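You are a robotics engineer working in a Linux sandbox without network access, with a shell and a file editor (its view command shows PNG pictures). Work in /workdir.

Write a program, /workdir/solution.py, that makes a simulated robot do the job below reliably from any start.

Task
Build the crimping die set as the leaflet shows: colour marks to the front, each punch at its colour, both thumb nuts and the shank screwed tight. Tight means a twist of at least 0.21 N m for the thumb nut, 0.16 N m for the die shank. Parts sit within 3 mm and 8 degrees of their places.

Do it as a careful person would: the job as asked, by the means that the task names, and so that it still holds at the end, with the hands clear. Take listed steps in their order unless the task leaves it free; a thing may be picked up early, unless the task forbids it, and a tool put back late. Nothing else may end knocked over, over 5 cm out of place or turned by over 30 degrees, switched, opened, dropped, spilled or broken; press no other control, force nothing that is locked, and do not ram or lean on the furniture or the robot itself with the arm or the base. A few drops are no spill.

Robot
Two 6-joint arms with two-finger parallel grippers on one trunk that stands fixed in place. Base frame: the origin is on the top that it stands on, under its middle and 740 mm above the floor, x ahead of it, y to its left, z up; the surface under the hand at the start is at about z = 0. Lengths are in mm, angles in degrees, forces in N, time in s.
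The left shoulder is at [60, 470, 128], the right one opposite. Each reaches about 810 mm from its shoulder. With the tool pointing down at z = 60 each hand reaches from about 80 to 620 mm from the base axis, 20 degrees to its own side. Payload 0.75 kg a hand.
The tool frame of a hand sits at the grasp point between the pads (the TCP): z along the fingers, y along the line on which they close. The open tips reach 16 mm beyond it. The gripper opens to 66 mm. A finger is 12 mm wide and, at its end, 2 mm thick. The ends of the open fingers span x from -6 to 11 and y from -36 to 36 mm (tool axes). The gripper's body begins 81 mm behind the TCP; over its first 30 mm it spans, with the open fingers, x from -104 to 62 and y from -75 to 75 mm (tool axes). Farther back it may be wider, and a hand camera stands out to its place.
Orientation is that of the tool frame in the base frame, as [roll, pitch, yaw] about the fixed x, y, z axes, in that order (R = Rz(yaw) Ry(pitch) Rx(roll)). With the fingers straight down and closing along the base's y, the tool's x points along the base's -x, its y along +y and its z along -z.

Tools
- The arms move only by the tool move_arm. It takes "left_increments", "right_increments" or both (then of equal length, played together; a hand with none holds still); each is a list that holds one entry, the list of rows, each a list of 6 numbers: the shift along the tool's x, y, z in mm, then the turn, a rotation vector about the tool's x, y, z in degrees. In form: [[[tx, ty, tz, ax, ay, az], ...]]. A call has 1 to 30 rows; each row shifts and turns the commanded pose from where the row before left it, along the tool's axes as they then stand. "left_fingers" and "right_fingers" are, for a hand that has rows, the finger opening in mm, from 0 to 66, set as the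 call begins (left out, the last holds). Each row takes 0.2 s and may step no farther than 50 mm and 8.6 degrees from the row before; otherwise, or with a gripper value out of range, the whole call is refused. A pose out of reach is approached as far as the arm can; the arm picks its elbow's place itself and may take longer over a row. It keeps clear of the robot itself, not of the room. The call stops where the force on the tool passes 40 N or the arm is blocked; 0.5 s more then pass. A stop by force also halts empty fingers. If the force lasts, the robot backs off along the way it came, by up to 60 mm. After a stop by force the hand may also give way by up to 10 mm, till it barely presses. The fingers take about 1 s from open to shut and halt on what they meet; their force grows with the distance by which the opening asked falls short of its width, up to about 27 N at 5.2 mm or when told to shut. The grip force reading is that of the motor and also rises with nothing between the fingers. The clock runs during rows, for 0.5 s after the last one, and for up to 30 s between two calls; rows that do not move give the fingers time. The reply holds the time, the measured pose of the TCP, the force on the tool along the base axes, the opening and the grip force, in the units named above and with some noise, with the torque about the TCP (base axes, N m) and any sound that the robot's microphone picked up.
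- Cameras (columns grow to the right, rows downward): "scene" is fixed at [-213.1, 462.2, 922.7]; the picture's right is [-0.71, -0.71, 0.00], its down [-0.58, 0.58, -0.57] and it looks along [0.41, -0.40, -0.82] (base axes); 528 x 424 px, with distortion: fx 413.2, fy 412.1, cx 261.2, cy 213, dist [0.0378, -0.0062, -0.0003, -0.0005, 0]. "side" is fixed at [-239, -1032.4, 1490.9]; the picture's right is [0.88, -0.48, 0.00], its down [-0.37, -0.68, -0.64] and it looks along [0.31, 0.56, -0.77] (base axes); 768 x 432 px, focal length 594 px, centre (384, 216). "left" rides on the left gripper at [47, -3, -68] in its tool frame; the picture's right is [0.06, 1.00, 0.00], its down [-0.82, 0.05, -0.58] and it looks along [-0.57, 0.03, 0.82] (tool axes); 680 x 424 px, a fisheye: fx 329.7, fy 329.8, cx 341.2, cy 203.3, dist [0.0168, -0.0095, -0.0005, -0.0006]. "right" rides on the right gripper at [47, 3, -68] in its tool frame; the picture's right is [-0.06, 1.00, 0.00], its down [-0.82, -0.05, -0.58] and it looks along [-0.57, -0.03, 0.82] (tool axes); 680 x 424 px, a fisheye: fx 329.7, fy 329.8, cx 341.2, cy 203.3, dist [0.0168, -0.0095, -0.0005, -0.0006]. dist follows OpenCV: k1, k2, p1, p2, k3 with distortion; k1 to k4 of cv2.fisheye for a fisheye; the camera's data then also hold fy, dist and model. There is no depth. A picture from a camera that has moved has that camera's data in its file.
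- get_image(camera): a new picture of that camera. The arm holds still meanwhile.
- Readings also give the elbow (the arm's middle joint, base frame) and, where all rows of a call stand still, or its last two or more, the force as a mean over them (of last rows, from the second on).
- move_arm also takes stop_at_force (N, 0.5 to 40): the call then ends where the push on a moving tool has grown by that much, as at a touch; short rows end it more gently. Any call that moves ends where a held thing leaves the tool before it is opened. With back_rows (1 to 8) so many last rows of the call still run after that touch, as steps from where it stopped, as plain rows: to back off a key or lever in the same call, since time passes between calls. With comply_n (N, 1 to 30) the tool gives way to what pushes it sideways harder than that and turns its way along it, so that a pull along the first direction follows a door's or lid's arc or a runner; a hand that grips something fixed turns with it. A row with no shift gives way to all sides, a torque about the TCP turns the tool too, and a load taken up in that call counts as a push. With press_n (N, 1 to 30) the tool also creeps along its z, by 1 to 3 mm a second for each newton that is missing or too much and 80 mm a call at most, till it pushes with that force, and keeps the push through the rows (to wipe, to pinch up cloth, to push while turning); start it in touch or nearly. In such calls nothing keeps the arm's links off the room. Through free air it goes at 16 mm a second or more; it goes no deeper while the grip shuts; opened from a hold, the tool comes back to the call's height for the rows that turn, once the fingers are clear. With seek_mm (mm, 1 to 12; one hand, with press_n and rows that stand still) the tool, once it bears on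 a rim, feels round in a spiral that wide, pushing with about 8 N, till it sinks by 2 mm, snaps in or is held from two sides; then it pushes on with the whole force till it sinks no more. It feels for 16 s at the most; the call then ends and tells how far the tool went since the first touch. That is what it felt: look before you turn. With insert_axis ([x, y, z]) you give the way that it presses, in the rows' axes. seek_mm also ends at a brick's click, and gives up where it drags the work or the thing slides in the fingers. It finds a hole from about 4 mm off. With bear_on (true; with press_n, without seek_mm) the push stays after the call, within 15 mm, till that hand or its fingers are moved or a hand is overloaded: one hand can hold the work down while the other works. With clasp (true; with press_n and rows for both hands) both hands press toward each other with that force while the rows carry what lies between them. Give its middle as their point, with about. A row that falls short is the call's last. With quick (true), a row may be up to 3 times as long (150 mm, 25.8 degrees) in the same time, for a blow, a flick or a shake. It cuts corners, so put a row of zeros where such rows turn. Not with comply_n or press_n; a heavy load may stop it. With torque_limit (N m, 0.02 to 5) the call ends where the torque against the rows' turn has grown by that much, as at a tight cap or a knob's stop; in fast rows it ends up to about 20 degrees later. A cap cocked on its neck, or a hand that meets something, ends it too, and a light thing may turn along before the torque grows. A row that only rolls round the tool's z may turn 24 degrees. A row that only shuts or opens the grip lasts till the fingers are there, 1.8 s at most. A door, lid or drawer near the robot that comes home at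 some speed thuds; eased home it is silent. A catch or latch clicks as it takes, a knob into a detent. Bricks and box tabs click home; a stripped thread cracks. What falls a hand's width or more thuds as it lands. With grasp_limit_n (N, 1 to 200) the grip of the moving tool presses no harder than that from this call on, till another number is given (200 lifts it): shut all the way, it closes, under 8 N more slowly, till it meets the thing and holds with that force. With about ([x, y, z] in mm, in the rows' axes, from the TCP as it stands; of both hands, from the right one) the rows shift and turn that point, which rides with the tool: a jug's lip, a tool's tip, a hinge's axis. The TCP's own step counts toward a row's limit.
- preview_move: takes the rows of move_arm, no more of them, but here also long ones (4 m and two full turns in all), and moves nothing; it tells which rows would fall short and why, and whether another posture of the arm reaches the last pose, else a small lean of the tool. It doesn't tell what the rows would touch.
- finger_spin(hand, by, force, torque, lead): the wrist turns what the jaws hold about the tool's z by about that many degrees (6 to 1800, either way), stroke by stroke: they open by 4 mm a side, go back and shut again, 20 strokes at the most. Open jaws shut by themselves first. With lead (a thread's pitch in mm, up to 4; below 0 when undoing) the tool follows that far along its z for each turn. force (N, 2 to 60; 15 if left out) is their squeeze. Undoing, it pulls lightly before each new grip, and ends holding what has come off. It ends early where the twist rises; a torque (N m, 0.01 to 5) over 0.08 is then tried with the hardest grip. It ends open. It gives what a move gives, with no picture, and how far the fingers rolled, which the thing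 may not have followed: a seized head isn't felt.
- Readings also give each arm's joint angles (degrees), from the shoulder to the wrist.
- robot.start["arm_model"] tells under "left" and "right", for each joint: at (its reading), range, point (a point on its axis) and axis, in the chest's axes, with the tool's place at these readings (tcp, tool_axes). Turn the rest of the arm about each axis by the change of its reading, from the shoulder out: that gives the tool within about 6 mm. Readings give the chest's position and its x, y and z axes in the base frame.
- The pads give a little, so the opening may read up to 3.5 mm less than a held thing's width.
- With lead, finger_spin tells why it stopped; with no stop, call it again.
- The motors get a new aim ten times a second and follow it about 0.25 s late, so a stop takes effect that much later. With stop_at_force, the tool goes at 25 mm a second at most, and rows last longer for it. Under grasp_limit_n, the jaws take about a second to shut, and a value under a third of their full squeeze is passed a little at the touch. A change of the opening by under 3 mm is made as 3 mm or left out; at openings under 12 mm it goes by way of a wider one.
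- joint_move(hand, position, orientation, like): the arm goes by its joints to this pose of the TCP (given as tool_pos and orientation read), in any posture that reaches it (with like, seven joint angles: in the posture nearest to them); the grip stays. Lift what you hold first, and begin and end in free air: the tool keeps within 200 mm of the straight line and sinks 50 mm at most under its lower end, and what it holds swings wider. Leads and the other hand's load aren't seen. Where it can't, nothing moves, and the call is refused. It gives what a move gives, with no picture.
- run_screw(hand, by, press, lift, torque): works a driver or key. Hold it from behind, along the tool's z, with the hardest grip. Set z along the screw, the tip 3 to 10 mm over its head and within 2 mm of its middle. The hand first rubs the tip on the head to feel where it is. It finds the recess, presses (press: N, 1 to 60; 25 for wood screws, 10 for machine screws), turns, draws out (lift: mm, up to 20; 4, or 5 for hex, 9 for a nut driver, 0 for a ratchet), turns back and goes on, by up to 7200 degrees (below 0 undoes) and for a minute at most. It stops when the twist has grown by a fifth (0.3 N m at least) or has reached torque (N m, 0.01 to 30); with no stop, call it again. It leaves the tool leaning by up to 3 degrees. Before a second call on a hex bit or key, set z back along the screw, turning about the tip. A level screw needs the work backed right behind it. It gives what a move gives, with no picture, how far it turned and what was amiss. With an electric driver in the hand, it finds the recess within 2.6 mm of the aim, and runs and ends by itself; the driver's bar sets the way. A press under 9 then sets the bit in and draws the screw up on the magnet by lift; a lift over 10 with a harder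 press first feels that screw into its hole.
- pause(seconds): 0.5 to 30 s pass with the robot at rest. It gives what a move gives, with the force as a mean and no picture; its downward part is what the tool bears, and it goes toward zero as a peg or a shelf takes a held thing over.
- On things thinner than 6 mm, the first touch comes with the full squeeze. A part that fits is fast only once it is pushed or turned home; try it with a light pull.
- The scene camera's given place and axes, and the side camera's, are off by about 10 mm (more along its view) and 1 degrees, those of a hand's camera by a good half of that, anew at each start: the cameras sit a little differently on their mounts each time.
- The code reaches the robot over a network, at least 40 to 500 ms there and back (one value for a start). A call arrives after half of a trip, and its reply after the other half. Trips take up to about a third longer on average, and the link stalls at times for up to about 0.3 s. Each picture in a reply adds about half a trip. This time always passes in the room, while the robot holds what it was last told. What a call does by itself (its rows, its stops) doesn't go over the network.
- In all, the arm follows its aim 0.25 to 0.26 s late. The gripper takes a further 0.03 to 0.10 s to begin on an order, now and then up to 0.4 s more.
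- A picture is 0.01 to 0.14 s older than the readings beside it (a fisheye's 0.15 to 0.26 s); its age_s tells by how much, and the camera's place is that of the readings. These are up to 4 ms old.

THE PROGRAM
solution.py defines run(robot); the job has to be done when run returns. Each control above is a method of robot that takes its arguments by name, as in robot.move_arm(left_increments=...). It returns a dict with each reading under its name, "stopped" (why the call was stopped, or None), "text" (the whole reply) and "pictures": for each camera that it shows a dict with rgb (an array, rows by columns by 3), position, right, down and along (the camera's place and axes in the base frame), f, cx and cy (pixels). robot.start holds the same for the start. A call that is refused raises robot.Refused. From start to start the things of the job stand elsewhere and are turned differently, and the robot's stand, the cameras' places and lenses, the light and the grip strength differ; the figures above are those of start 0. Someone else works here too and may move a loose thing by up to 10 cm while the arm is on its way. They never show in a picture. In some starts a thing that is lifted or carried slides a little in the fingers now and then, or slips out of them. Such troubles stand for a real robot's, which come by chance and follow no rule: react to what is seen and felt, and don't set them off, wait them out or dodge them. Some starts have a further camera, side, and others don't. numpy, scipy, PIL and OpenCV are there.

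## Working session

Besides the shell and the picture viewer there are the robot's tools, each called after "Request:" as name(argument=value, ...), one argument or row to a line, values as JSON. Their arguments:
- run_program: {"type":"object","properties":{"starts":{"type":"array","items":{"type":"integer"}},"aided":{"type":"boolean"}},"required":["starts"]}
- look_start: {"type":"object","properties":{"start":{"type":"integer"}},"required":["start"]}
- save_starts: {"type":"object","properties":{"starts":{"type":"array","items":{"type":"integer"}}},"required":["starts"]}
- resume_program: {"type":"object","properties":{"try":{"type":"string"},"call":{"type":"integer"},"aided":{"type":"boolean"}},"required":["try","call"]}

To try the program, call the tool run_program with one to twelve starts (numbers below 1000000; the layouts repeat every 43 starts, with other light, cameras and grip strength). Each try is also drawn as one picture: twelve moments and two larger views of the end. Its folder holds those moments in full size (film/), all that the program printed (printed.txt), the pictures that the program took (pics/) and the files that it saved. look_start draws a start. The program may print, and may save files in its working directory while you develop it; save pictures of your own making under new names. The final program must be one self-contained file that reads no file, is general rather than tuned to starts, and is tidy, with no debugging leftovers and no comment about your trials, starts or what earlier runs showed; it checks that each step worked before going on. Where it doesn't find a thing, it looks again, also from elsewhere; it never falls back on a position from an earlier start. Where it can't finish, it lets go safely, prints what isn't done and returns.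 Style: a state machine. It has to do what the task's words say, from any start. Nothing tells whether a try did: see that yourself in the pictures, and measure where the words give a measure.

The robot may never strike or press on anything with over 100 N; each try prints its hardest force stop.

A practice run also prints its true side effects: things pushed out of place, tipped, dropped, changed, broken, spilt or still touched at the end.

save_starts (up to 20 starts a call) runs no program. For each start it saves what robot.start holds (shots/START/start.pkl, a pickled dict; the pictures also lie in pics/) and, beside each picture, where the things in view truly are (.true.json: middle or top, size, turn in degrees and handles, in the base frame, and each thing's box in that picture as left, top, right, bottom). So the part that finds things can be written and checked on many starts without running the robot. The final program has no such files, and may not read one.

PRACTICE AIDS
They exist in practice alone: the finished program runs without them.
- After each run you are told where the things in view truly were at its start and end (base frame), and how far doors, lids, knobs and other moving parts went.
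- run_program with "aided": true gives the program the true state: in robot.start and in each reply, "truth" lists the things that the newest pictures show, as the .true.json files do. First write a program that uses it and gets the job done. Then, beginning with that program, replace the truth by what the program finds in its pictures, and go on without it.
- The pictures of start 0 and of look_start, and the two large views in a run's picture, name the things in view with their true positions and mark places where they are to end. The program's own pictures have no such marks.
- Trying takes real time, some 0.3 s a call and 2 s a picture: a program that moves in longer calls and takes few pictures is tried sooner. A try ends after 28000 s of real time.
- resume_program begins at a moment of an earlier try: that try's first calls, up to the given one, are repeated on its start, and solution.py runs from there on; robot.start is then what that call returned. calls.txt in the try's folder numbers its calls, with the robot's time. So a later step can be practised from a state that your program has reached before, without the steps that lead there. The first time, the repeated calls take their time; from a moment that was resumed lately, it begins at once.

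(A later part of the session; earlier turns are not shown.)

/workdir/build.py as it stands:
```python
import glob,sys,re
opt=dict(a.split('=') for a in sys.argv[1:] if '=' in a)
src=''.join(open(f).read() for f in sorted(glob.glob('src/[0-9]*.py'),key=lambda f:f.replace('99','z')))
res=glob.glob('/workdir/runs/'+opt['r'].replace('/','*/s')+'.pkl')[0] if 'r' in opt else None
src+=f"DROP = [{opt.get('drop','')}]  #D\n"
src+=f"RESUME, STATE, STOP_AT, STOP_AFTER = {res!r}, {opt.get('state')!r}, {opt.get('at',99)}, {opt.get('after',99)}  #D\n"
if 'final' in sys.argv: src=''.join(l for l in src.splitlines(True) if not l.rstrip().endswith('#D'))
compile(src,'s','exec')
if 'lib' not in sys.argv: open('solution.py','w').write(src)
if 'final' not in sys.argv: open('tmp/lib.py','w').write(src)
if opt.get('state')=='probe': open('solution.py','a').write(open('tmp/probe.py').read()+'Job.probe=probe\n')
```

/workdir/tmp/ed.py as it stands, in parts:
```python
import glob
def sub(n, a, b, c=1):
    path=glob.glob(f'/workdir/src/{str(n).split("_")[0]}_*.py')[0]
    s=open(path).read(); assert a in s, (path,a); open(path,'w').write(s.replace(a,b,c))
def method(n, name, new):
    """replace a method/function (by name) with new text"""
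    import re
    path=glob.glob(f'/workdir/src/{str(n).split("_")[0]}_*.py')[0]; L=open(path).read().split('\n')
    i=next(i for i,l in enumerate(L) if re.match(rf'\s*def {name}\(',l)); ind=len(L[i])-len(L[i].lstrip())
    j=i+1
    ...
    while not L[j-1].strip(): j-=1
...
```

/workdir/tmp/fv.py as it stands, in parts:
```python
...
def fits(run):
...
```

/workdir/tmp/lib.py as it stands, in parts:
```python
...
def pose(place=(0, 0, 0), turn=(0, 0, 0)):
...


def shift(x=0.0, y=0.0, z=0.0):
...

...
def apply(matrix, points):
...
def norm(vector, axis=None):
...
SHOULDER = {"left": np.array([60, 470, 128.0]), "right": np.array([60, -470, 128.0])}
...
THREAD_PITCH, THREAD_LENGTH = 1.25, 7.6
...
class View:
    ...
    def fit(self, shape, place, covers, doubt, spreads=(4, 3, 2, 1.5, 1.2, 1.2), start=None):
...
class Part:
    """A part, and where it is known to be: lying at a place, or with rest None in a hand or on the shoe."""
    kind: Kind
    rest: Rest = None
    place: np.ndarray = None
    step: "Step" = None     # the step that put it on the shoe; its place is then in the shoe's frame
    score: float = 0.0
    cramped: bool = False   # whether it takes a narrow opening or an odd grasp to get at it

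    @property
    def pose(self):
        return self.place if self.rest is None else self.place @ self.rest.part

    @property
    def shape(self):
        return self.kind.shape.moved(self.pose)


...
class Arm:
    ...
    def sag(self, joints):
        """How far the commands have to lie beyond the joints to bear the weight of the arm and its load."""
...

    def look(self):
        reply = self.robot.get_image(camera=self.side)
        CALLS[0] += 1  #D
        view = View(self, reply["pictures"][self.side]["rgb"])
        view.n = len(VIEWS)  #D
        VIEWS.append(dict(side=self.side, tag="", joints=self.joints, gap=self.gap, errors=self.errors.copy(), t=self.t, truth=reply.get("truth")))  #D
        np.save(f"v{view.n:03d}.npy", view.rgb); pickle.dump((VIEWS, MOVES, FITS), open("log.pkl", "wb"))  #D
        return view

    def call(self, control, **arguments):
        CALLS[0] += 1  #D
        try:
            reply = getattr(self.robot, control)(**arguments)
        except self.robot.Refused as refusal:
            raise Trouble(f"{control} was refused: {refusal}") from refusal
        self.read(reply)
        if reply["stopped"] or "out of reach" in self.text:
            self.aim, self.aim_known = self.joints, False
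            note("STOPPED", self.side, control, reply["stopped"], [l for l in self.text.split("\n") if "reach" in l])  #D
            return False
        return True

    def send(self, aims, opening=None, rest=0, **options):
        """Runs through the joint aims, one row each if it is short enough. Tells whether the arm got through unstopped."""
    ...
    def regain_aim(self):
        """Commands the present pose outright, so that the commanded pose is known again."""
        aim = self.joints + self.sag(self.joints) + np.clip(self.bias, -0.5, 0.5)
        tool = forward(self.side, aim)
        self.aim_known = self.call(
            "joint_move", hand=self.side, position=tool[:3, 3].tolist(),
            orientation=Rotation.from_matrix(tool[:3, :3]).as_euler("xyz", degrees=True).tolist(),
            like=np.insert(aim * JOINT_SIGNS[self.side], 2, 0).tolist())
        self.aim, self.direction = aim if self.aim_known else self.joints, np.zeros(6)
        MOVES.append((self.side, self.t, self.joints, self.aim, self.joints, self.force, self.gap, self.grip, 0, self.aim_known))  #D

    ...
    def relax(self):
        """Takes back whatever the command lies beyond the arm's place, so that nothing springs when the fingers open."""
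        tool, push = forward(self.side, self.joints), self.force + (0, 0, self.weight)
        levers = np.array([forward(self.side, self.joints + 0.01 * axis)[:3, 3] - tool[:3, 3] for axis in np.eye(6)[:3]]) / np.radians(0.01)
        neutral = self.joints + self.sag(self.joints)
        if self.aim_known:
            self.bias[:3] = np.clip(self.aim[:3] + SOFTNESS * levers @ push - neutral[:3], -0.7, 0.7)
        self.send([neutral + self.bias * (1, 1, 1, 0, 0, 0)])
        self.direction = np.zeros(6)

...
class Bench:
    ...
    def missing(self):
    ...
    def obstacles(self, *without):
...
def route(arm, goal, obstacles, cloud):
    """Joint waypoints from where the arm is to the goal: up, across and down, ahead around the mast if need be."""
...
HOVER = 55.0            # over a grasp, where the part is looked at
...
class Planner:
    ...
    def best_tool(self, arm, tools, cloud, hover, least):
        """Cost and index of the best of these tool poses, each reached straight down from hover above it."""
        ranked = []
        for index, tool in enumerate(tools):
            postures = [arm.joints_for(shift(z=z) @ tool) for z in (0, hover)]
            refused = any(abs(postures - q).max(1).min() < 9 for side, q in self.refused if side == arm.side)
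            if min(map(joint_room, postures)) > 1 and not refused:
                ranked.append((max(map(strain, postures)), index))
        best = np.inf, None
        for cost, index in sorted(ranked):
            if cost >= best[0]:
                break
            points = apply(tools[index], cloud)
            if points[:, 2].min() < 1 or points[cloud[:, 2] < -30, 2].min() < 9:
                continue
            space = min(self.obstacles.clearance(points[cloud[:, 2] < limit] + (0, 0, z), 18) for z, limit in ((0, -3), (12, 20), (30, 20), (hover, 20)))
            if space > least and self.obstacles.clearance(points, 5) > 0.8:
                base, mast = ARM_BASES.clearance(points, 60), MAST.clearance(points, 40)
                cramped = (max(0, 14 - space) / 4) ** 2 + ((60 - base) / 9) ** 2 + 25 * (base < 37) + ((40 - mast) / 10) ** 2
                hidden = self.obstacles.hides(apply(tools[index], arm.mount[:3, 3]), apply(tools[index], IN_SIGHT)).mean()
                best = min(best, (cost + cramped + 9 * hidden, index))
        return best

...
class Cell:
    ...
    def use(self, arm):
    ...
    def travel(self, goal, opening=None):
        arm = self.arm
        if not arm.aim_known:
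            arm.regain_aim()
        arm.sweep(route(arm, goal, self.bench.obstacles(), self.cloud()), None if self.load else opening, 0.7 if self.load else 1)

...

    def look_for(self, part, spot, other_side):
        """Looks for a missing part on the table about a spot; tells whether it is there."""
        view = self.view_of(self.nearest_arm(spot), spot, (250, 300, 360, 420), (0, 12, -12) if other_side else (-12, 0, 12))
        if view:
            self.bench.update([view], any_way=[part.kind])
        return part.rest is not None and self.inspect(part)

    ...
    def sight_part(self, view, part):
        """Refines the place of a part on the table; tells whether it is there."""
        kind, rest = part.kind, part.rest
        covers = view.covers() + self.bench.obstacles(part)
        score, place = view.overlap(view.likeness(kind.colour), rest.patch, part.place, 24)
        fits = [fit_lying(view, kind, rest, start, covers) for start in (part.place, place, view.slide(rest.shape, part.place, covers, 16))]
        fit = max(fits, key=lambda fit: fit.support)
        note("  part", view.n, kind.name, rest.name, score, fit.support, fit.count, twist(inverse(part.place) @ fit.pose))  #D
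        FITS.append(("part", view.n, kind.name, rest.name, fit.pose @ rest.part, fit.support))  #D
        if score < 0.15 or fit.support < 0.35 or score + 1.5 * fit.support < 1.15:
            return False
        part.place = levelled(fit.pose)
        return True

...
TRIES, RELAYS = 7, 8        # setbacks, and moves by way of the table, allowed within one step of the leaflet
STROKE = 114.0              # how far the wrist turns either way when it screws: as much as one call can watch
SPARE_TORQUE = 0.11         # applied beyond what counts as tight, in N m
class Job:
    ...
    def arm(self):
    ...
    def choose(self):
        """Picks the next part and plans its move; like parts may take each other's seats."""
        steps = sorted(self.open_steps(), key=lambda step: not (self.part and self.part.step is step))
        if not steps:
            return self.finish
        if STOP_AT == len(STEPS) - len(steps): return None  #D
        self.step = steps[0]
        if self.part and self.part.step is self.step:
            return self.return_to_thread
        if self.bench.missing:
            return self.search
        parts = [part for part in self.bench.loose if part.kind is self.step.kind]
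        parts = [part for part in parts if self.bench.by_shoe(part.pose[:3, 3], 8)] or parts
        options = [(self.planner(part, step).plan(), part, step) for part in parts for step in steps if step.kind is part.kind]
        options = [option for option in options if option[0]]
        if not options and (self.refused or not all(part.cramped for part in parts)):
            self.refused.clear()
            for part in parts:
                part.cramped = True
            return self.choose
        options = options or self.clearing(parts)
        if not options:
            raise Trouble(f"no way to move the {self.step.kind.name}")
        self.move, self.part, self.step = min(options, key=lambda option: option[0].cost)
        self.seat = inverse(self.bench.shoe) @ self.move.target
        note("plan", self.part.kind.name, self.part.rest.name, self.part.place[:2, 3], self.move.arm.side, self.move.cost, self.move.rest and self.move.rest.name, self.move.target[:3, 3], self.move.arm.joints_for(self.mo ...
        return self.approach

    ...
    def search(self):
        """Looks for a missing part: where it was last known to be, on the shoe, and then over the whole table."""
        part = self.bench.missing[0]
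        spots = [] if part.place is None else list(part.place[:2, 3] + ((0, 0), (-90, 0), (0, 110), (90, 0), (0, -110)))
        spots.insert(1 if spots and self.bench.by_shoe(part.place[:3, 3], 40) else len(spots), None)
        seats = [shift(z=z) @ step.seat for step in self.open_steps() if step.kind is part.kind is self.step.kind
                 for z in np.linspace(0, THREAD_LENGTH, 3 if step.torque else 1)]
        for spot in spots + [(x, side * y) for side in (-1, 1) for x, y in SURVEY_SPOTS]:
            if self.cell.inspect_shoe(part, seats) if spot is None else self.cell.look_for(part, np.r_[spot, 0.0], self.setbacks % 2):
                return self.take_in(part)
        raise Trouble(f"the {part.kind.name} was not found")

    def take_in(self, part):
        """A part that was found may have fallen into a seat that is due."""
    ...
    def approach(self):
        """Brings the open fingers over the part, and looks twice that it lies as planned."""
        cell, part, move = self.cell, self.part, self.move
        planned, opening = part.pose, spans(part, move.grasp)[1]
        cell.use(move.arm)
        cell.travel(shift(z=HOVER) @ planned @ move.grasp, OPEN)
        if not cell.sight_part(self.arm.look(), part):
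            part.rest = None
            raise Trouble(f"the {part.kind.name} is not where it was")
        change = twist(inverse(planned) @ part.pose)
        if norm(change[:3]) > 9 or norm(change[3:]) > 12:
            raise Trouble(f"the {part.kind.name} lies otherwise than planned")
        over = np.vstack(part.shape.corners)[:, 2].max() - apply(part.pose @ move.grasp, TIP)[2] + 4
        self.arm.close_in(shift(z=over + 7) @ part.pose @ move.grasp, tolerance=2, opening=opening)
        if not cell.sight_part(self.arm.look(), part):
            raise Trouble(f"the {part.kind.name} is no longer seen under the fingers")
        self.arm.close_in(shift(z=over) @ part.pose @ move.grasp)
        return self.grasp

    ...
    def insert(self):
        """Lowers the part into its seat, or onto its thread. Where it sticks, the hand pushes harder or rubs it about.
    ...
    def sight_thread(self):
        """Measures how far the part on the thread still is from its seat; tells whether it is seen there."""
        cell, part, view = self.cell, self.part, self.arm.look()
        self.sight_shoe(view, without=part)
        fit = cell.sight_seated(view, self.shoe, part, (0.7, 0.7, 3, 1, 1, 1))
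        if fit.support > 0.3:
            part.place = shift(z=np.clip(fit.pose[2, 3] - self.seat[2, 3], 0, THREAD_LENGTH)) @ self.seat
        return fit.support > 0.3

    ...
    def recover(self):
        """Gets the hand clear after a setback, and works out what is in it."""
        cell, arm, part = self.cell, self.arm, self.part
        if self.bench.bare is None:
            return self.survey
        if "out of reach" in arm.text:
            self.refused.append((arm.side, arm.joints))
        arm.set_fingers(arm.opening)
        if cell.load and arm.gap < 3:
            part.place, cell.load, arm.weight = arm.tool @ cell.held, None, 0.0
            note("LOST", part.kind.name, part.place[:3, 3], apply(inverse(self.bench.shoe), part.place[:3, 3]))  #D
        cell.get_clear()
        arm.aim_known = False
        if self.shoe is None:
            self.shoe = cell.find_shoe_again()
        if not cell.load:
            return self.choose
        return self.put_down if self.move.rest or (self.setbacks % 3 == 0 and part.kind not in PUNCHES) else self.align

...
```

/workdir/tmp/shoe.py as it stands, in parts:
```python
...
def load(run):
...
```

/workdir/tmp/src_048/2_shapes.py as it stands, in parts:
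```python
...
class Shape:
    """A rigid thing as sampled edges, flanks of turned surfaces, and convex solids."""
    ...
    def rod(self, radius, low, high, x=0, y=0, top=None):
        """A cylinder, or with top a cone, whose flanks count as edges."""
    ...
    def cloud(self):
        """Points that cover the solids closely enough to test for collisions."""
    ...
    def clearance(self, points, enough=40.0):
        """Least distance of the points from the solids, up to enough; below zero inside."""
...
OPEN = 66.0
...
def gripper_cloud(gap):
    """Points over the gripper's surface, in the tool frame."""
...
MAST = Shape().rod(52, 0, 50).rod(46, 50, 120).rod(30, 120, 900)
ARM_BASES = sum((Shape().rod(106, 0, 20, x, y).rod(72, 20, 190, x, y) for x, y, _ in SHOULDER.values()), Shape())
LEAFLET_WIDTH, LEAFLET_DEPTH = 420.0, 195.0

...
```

```bash
cd /workdir/tmp && cat > e.py <<'E'
from ed import *
sub(2,'''LEAFLET_WIDTH, LEAFLET_DEPTH''','''# The robot refuses to move a hand into this room around the base of an arm.
KEEP_OUT = sum((Shape().rod(110, 0, 70, x, y).rod(98, 70, 88, x, y) for x, y, _ in SHOULDER.values()), Shape())
LEAFLET_WIDTH, LEAFLET_DEPTH''')
sub(7,'''            if space > least and self.obstacles.clearance(points, 5) > 0.8:
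                base, mast = ARM_BASES.clearance(points, 60), MAST.clearance(points, 40)
                cramped = (max(0, 14 - space) / 4) ** 2 + ((60 - base) / 9) ** 2 + 25 * (base < 37) + ((40 - mast) / 10) ** 2
''','''            base, mast = min(KEEP_OUT.clearance(points + (0, 0, z), 26) for z in (0, 25)), MAST.clearance(points, 40)
            if space > least and self.obstacles.clearance(points, 5) > 0.8 and base > (-3 if self.part.cramped else 9):
                cramped = (max(0, 14 - space) / 4) ** 2 + ((26 - base) / 4) ** 2 + 40 * (base < 9) + ((40 - mast) / 10) ** 2
''')
sub(8,'''route(arm, goal, self.bench.obstacles(), self.cloud())''','''route(arm, goal, self.bench.obstacles() + KEEP_OUT, self.cloud())''')
sub(9,'''        cell.use(move.arm)
        cell.travel(shift(z=HOVER) @ planned @ move.grasp, OPEN)
''','''        hover = shift(z=HOVER) @ planned @ move.grasp
        cell.use(move.arm)
        cell.travel(hover, OPEN if KEEP_OUT.clearance(apply(hover, gripper_cloud(OPEN))) > 20 else opening)
''')
sub(9,'''        if "out of reach" in arm.text:''','''        if "out of reach" in arm.text or "robot's body" in arm.text:''')
sub(8,'''        if score < 0.15 or fit.support < 0.35 or score + 1.5 * fit.support < 1.15:''','''        if fit.support < 0.35 or score + 1.5 * fit.support < 1.15:''')
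# search
sub(4,'''    cramped: bool = False   # whether it takes a narrow opening or an odd grasp to get at it
''','''    cramped: bool = False   # whether it takes a narrow opening or an odd grasp to get at it
    searches: int = 0       # how often it was looked for in vain
''')
sub(9,'''        if self.bench.missing:
            return self.search
        parts = [part for part in self.bench.loose if part.kind is self.step.kind]
''','''        parts = [part for part in self.bench.loose if part.kind is self.step.kind]
        if not parts or any(part.searches < 2 for part in self.bench.missing):
            return self.search
''')
sub(9,'''        """Looks for a missing part: where it was last known to be, on the shoe, and then over the whole table."""
        part = self.bench.missing[0]
''','''        """Looks for a missing part: where it was last known to be, on the shoe, and then over the whole table.

        Each search looks at another slant. A part that is not due yet is left for later after two of them.
        """
        part = min(self.bench.missing, key=lambda part: (min(part.searches, 2), part.kind is not self.step.kind))
        leans = SEARCH_LEANS[part.searches % len(SEARCH_LEANS)]
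''')
sub(9,'''np.r_[spot, 0.0], self.setbacks % 2):
                return self.take_in(part)
''','''np.r_[spot, 0.0], leans):
                part.searches = 0
                return self.take_in(part)
        part.searches += 1
''')
sub(9,'''STROKE = 114.0 ''','''SEARCH_LEANS = (-12, 0, 12), (22, 12, 0), (6, 18, -12)
STROKE = 114.0 ''')
sub(8,'''    def look_for(self, part, spot, other_side):''','''    def look_for(self, part, spot, leans):''')
sub(8,'''(0, 12, -12) if other_side else (-12, 0, 12))''','''leans)''')
E
python e.py && cd .. && python build.py lib && grep -n "def clearance" -A12 src/2_shapes.py | cut -c1-150; awk '/^plan thumb nut/{p=1} p' runs/049_start29/notes.txt | cut -c1-200 | grep -v '^  shoe\|^  load' | tail -34
```

```text
123:    def clearance(self, points, enough=40.0):
124-        """Least distance of the points from the solids, up to enough; below zero inside."""
125-        low, high = self.bounds[:, 0] - enough, self.bounds[:, 1] + enough
126-        least = enough
127-        for i in np.flatnonzero((points.max(0) > low).all(1) & (points.min(0) < high).all(1)):
128-            near = points[((points > low[i]) & (points < high[i])).all(1)]
129-            if len(near):
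130-                least = min(least, (near @ self.planes[i, :, :3].T + self.planes[i, :, 3]).max(1).min())
131-        return least
132-
133-
134-# ---------------------------------------------------------------- the gripper
135-
  regrip 0.65 -0.58 29.70 [-1.3 -3.   0.8]
  stroke True 113.56 0.15 29.40 [1.8 3.  7. ]
  seated 154 thumb nut 0.73 48 [ 0.6  0.6  6.8 -0.8  0.3]
  regrip 1.20 3.34 30.10 [-2.2 -7.5  0.2]
  stroke True 113.43 0.05 29.40 [0.3 0.7 7.1]
  seated 155 thumb nut 0.75 48 [ 0.7  0.7  6.1 -0.5  0.5]
  regrip 1.20 0.54 29.70 [2.5 3.4 3.2]
  stroke True 113.39 0.08 29.70 [1.6 3.2 3.9]
  seated 156 thumb nut 0.75 48 [ 0.6  0.6  5.3 -0.6  0.5]
  regrip 0.68 0.55 30.10 [-1.6 -0.5 -0.1]
  stroke True 113.47 0.10 30.10 [-0.9 -0.5  3.8]
  seated 157 thumb nut 0.77 48 [ 0.4  0.6  4.7 -0.6  0.4]
  regrip 0.33 0.46 29.40 [-0.6 -4.7  0.7]
  stroke True 113.64 0.11 29.40 [-2.2 -1.8  3.2]
  seated 158 thumb nut 0.77 48 [ 0.6  0.6  3.6 -0.6  0.5]
  regrip 0.62 0.48 30.40 [-1.5 -0.8 -0.6]
  stroke True 113.67 0.07 30.40 [-0.7  0.3  4.4]
  seated 159 thumb nut 0.81 48 [ 0.7  0.5  2.8 -0.7  0.4]
  regrip 0.54 1.24 29.40 [1.4 1.5 3.6]
  stroke True 113.49 0.08 29.40 [-0.6 -1.3  0.9]
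  seated 160 thumb nut 0.75 48 [ 0.4  0.6  2.2 -0.8  0.5]
  regrip 0.60 -1.23 30.10 [ 1.2  3.6 -0.8]
  stroke True 113.51 0.07 30.10 [-0.4  4.2 -0.4]
  seated 161 thumb nut 0.77 48 [ 0.6  0.7  1.5 -0.5  0.6]
  regrip 0.22 -0.16 29.70 [-0.4 -2.9  1.2]
  stroke True 113.10 0.17 29.40 [ 0.3 -2.   1. ]
  seated 162 thumb nut 0.81 48 [ 0.5  0.5  0.6 -0.6  0.5]
  regrip 1.05 -4.36 29.70 [-0.9 -2.5  0.7]
STOPPED right move_arm stopped in row 3 (right hand): the torque grew by the amount asked; the commanded pose is now the measured one []
  stroke False -99.88 -0.11 29.70 [1.3 1.8 2.1]
== tighten t=1538 calls=1063
  seated 163 thumb nut 0.44 34 [ 0.4  0.6  7.1 -0.3 -0.4]
  regrip 3.41 0.40 26.90 [0.7 0.  0. ]
TROUBLE the fingers did not close on the thumb nut
```

```bash
cd /workdir && python tmp/fv.py 150 1.2 2 049_start29 "[162,163]"; grep -A1 'shoe 16[23]' runs/049_start29/notes.txt | cut -c1-120;  python - <<'E'
import sys; sys.path.insert(0,'tmp')
from fv import *
d,V,F=fits('049_start29')
for n in range(148,164): print(n,V[n]['joints'].round(),[t['centre'][:2] for t in V[n]['truth'] if t['name']=='die shoe'],end='; ' if n%2==0 else '\n')
E
```

```text
  shoe 162 1.00 31 [-0.3 -0.2  0.1  0.   0.1  0.1]
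  seated 162 thumb nut 0.81 48 [ 0.5  0.5  0.6 -0.6  0.5]
--
  shoe 163 0.79 87 [-1.2 -0.   0.1 -0.2 -0.  -0.6]
  seated 163 thumb nut 0.44 34 [ 0.4  0.6  7.1 -0.3 -0.4]
148 [ 50.  -7. 136.  -0.  49.   4.] [[234.0, -89.0]]; 149 [ 50. -10. 134.  -0.  54.   3.] [[234.0, -89.0]]
150 [69. 27. 62. -0. 90. -1.] [[234.0, -89.0]]; 151 [69. 27. 66.  0. 85. -1.] [[234.0, -89.0]]
152 [69. 26. 70.  0. 81. -1.] [[234.0, -89.0]]; 153 [69. 26. 69.  0. 80.  1.] [[234.0, -89.0]]
154 [69. 27. 68. -0. 82.  0.] [[234.0, -89.0]]; 155 [69. 27. 67. -1. 82.  0.] [[234.0, -89.0]]
156 [69. 27. 68. -1. 82.  0.] [[234.0, -89.0]]; 157 [69. 28. 69. -0. 82.  1.] [[234.0, -89.0]]
158 [69. 28. 68. -0. 81.  0.] [[234.0, -89.0]]; 159 [69. 28. 69. -0. 81.  0.] [[234.0, -89.0]]
160 [69. 28. 69. -1. 80.  0.] [[234.0, -89.0]]; 161 [69. 27. 70.  0. 80. -0.] [[234.0, -89.0]]
162 [69. 28. 70. -0. 80.  0.] [[234.0, -89.0]]; 163 [67. 27. 68. -1. 86. -2.] [[235.0, -84.0]]Traceback (most recent call last):
  File "/workdir/tmp/fv.py", line 14, in <module>
    f=[f for f in F if f[1]==n and f[0]!='shoe'];f=f[0] if f[0][0]=='load' else f[-1];v=view(d,V,n)
                                                           ~^^^
IndexError: list index out of range
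```

View /workdir/tmp/a.png

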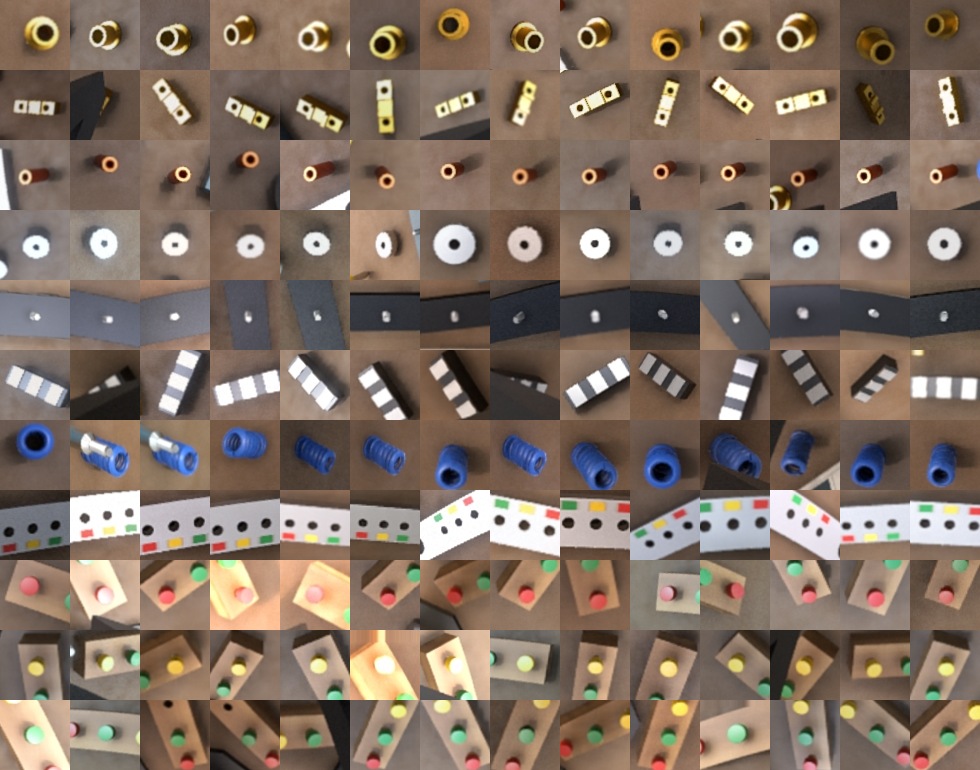

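```bash
cd /workdir && sed -n '1052,1068p' runs/049_start29/calls.txt | cut -c1-210; python - <<'E'
import sys; sys.path.insert(0,'tmp')
from fv import *
V,M,F=pickle.load(open('runs/049_start29/log.pkl','rb'))
np.set_printoptions(precision=1,suppress=True,linewidth=200)
for m in M[-13:]: print(round(m[1]),'aim',m[3],'got',m[4],m[5],m[6],m[8],m[9])
E
python tmp/vs.py 049_start29 2 0.7 0,0,680,424 "[162,163]"
```

```text
1052 1519.0 s move_arm
1053 1522.9 s move_arm
1054 1523.2 s get_image
1055 1527.3 s move_arm
1056 1528.5 s move_arm
1057 1529.7 s move_arm
1058 1530.8 s move_arm
1059 1532.0 s move_arm
1060 1533.7 s move_arm
1061 1535.2 s move_arm
1062 1536.2 s move_arm
1063 1537.9 s move_arm
1064 1541.5 s move_arm
1065 1541.7 s get_image
1066 1543.1 s move_arm
1067 1544.4 s move_arm
1068 1545.6 s move_arm
1516 aim [ 69.4  26.9  67.5  -0.4  82.8 114. ] got [ 69.1  27.5  69.   -0.4  81.4 113.1] [ 0.3 -2.   1. ] 29.4 30 True
1517 aim [ 69.1  26.6  67.7  -0.4  81.4 113.1] got [ 69.1  27.5  69.1  -0.5  81.3 113.1] [-1.8 -4.1 10.4] 29.4 1 True
1519 aim [ 69.1  26.6  67.7  -0.4  81.4 113.1] got [ 69.2  27.5  69.4  -0.5  79.8 112.9] [0.3 0.7 2. ] 43.4 4 True
1523 aim [69.1 26.6 67.7 -0.4 81.4  0. ] got [69.1 27.5 69.8 -0.4 79.8  0.1] [-2.2 -4.  -1.3] 43.4 16 True
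1527 aim [  69.1   26.6   67.7   -0.4   81.4 -114. ] got [  69.1   27.7   69.6   -0.4   79.6 -113.9] [0.3 1.  0.4] 43.4 16 True
1528 aim [  68.5   26.    67.3   -0.4   83.5 -114.2] got [  68.8   27.6   69.7   -0.5   81.5 -114.5] [-0.5  0.  -2.2] 43.4 2 True
1530 aim [  69.3   26.    66.6   -0.2   83.8 -113.3] got [  68.9   27.6   69.2   -0.5   82.  -113.8] [ 0.4 -1.8 -3. ] 43.4 2 True
1531 aim [  68.6   26.    66.3   -0.1   83.7 -114.1] got [  68.9   27.5   68.5   -0.3   82.2 -114. ] [-0.8 -2.1 -0.6] 43.4 2 True
1532 aim [  68.6   27.4   66.9   -0.1   83.5 -114.1] got [  68.7   27.9   68.9   -0.1   81.5 -114.2] [-0.6  1.   2. ] 43.4 2 True
1534 aim [  68.6   27.4   66.9   -0.1   83.5 -114.1] got [  68.7   28.    68.9   -0.2   81.5 -114.2] [-0.9 -2.5  0.7] 29.7 4 True
1536 aim [ 68.7  27.   66.7  -0.3  81.7 -99.9] got [  68.7   28.2   68.6   -0.4   81.9 -100.1] [ -4.3 -10.4 -15.7] 29.7 1 False
1538 aim [ 68.7  27.   66.7  -0.3  81.7 -99.9] got [  68.8   27.9   67.1   -0.4   81.9 -100. ] [ 0.6  1.3 -2.5] 43.8 4 False
1542 aim [68.7 27.  66.7 -0.3 81.7  0. ] got [67.  27.1 68.2 -1.3 85.9 -2.4] [ -6.8 -27.8   2.3] 43.0 14 False
```

View /workdir/tmp/a.png

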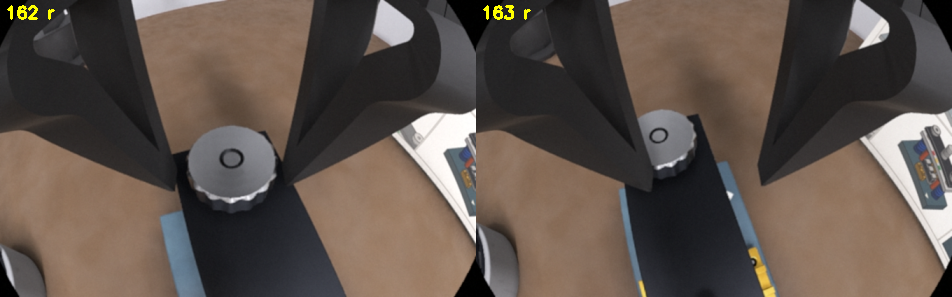

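```bash
cd /workdir && cat > tmp/t44.py <<'E'
import sys; sys.path.insert(0,'tmp')
from fv import *
A=[]
for d in sorted(sum((glob.glob('runs/'+p+'*') for p in sys.argv[1:]),[])):
    try: V,M,F=pickle.load(open(d+'/log.pkl','rb'))
    except Exception: continue
    for i in range(1,len(M)-2):
        a,b,c,e=M[i-1:i+3]
        # a: fingers shut (4 rest rows); b: relax after a stop; c: open; e: roll
        if a[8]==4 and a[6]>20 and b[8]==1 and c[8]==4 and c[6]>b[6]+8 and abs(b[2][5]-a[4][5])>3 and b[1]-a[1]<14:
            A.append(np.r_[(a[3]-a[4])[1:3],(b[3]-b[2])[1:3],(c[4]-b[2])[1:3],(e[4]-b[2])[1:3],b[5],norm(e[5]),(e[3]-e[4])[1:3]])
A=np.array(A);np.set_printoptions(precision=2,suppress=True,linewidth=200)
print(len(A));print('pre off, relax inc, moved after open, after roll, F at relax, |F| after roll, off after');print(A.mean(0));print(A.std(0))
for j in (0,1): print('q',j+2,np.linalg.lstsq(np.c_[A[:,j],A[:,2+j],np.ones(len(A))],A[:,6+j],rcond=None)[0])
print(A[np.argsort(-A[:,11])[:5]])
E
python tmp/t44.py 03[4-9] 04
```

```text
32
pre off, relax inc, moved after open, after roll, F at relax, |F| after roll, off after
[ -1.13  -2.15  -1.28  -1.92  -0.56  -1.34  -0.71  -1.61  -3.13  -5.08 -17.42   3.62  -0.56  -0.31]
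[0.66 0.76 0.28 0.63 0.37 0.7  0.32 0.67 3.01 6.25 3.35 4.83 0.18 0.25]
q 2 [0.02 0.92 0.49]
q 3 [0.21 0.74 0.27]
[[ -0.61  -2.02  -1.05  -2.15  -0.17  -1.67  -0.95  -0.63  -4.3  -10.4  -15.7   28.71  -0.1   -1.51]
 [  0.05  -4.09  -0.71  -3.62   0.22  -3.18   0.06  -3.51 -11.5  -21.4  -20.7    9.74  -0.77  -0.11]
 [ -0.16  -3.34  -0.88  -2.94  -0.15  -1.92  -0.36  -2.7   -9.4  -17.3  -19.6    7.64  -0.51  -0.24]
 [ -0.82  -1.93  -1.54  -1.96  -0.55  -1.49  -0.87  -1.95  -4.8    9.1  -15.2    3.81  -0.67  -0.01]
 [ -2.15  -1.81  -1.64  -2.3   -0.75  -1.71  -1.03  -1.84  -2.5   -5.4  -22.1    3.69  -0.62  -0.46]]
```

```bash
cd /workdir/tmp && cat > e.py <<'E'
from ed import *
sub(5,'''            self.aim, self.aim_known = self.joints, False
''','''            self.aim, self.aim_known = self.holding_aim(), False
''')
sub(5,'''    def look(self):''','''    def holding_aim(self):
        """The command that holds the arm where it is; after a stop, the robot keeps it there like that."""
        return self.joints + self.sag(self.joints) + self.bias * (1, 1, 1, 0, 0, 0)

    def look(self):''')
sub(5,'''        self.aim, self.direction = aim if self.aim_known else self.joints, np.zeros(6)
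''','''        self.aim, self.direction = aim if self.aim_known else self.aim, np.zeros(6)
''')
sub(5,'''        self.send([neutral + self.bias * (1, 1, 1, 0, 0, 0)])
''','''        self.send([self.holding_aim()])
''')
sub(9,'''        if fit.support > 0.3:
            part.place = shift(z=np.clip(fit.pose[2, 3] - self.seat[2, 3], 0, THREAD_LENGTH)) @ self.seat
''','''        risen = fit.pose[2, 3] > part.place[2, 3] + 3
        if fit.support > (0.6 if risen else 0.3):
            part.place = shift(z=np.clip(fit.pose[2, 3] - self.seat[2, 3], 0, THREAD_LENGTH)) @ self.seat
''')
E
python e.py && cd .. && grep '== run_down' runs/049_start29/notes.txt
```

```text
== run_down t=1308 calls=965
```

```bash
cd /workdir && python build.py after=5 r=049_start29/965
```

```text
(no output)
```

Request:
resume_program(
  try="049_start29",
  call=965,
  aided=true,
)

```text
start 29: the program ran to its end; ended at 2146 s after 432 calls; force stops 0; side effects: none; picture: runs/053_start29/film.png
truly, at the start (base frame, mm): die shoe middle [234.0, -89.0, 63.0], turned 83.0 degrees; anvil middle [97.0, 216.0, 12.0], turned -176.0 degrees; strip guide middle [391.0, 218.0, 10.0], turned -88.0 degrees; stop post middle [349.0, 254.0, 20.0], turned -118.0 degrees; die spring middle [259.0, 195.0, 25.0], turned 118.0 degrees; guide bush middle [457.0, 336.0, 14.0], turned 17.0 degrees; strip guide middle [142.0, 354.0, 10.0], turned 168.0 degrees; stop post middle [326.0, 10.0, 20.0], turned -69.0 degrees; die spring middle [305.0, 65.0, 25.0], turned -6.0 degrees; guide bush middle [331.0, 193.0, 14.0], turned 123.0 degrees; punch plate middle [399.0, 31.0, 6.0], turned -92.0 degrees; wire punch middle [154.0, -325.0, 26.0], turned -73.0 degrees; sleeve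 punch middle [130.0, -245.0, 26.0], turned -73.0 degrees; trim punch middle [142.0, -285.0, 26.0], turned -73.0 degrees; top plate middle [404.0, -235.0, 11.0], turned -101.0 degrees; thumb nut middle [232.0, -276.0, 8.0], turned -85.0 degrees
truly, at the end (base frame, mm): die shoe middle [234.0, -89.0, 63.0], turned 83.0 degrees; anvil middle [234.0, -89.0, 34.0], turned -96.0 degrees; strip guide middle [197.0, -85.0, 32.0], turned -96.0 degrees; stop post middle [229.0, -137.0, 42.0], turned -177.0 degrees; die spring middle [225.0, -165.0, 47.0], turned 174.0 degrees; guide bush middle [225.0, -164.0, 86.0], turned 39.0 degrees; strip guide middle [272.0, -93.0, 32.0], turned -95.0 degrees; stop post middle [240.0, -41.0, 42.0], turned -32.0 degrees; die spring middle [243.0, -14.0, 47.0], turned -52.0 degrees; guide bush middle [243.0, -14.0, 86.0], turned 122.0 degrees; punch plate middle [234.0, -90.0, 83.0], turned 83.0 degrees; wire punch middle [230.0, -114.0, 77.0], turned -64.0 degrees; sleeve punch middle [234.0, -91.0, 77.0], turned -66.0 degrees; trim punch middle [236.0, -67.0, 77.0], turned -51.0 degrees; top plate middle [234.0, -90.0, 110.0], turned -97.0 degrees; thumb nut middle [243.0, -13.0, 117.0], turned -69.0 degrees
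The die set is built.
```

```bash
cd /workdir && d=$(ls -d runs/* | tail -1); python tmp/t44.py ${d#runs/}; grep 'regrip\|tighten\|TROUB' $d/notes.txt | cut -c1-150 | awk '/regrip/{printf "%s/%s ",$2,$3; next}{print}'
```

```text
2
pre off, relax inc, moved after open, after roll, F at relax, |F| after roll, off after
[-1.06 -1.92 -1.08 -1.84 -0.01  0.02 -0.06  0.12  0.05  2.5   3.3   1.34 -1.02 -1.95]
[0.38 0.46 0.22 0.45 0.01 0.01 0.03 0.07 0.25 0.   1.2  0.24 0.19 0.52]
q 2 [-0.04  0.07 -0.03]
q 3 [-0.07 -0.08 -0.15]
[[-1.44 -1.46 -0.86 -1.39 -0.02  0.03 -0.03  0.05 -0.2   2.5   4.5   1.58 -0.82 -1.44]
 [-0.68 -2.38 -1.3  -2.29  0.    0.02 -0.09  0.18  0.3   2.5   2.1   1.1  -1.21 -2.47]]
1.33/-1.78 0.50/-1.33 0.86/-0.51 0.82/1.74 0.58/-0.57 0.94/0.15 0.62/1.46 0.81/-0.23 0.76/0.37 0.41/-0.02 == tighten t=1541 calls=1065
0.94/-0.12   tighten 0.12 [ 0.   1.7  1.  -0.4] 30.40 29.70 [-0.1  0.7  1.9]
1.03/-1.04   tighten 0.12 [0.  1.  2.4 3.2] 29.70 29.40 [1.3 0.5 1. ]
0.36/0.77 0.73/-0.42 0.61/0.64 0.64/0.15 0.65/-0.93 1.46/0.33 1.71/0.94 1.55/2.09 1.80/0.18 == tighten t=1844 calls=1216
0.80/-1.23   tighten 0.08 [0.  2.  2.2 0.7] 30.10 29.70 [-4.  -2.   0.7]
0.65/0.05   tighten 0.08 [ 0.   0.1  0.4  1.4  2.1  2.7  3.  -0.6] 30.40 29.00 [-2.8  0.8 -0.1]
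1.58/0.09 1.28/0.19 1.70/0.86 2.04/-1.68 1.81/-0.31 1.91/1.54 == tighten t=2124 calls=1381
1.22/1.34   tighten 0.08 [0.  2.6 3.1] 25.20 25.20 [1.8 0.8 0. ]
```

```bash
cd /workdir && python build.py final && mkdir -p tmp/src_054 && cp src/*.py tmp/src_054/ && python build.py after=14
```

```text
(no output)
```

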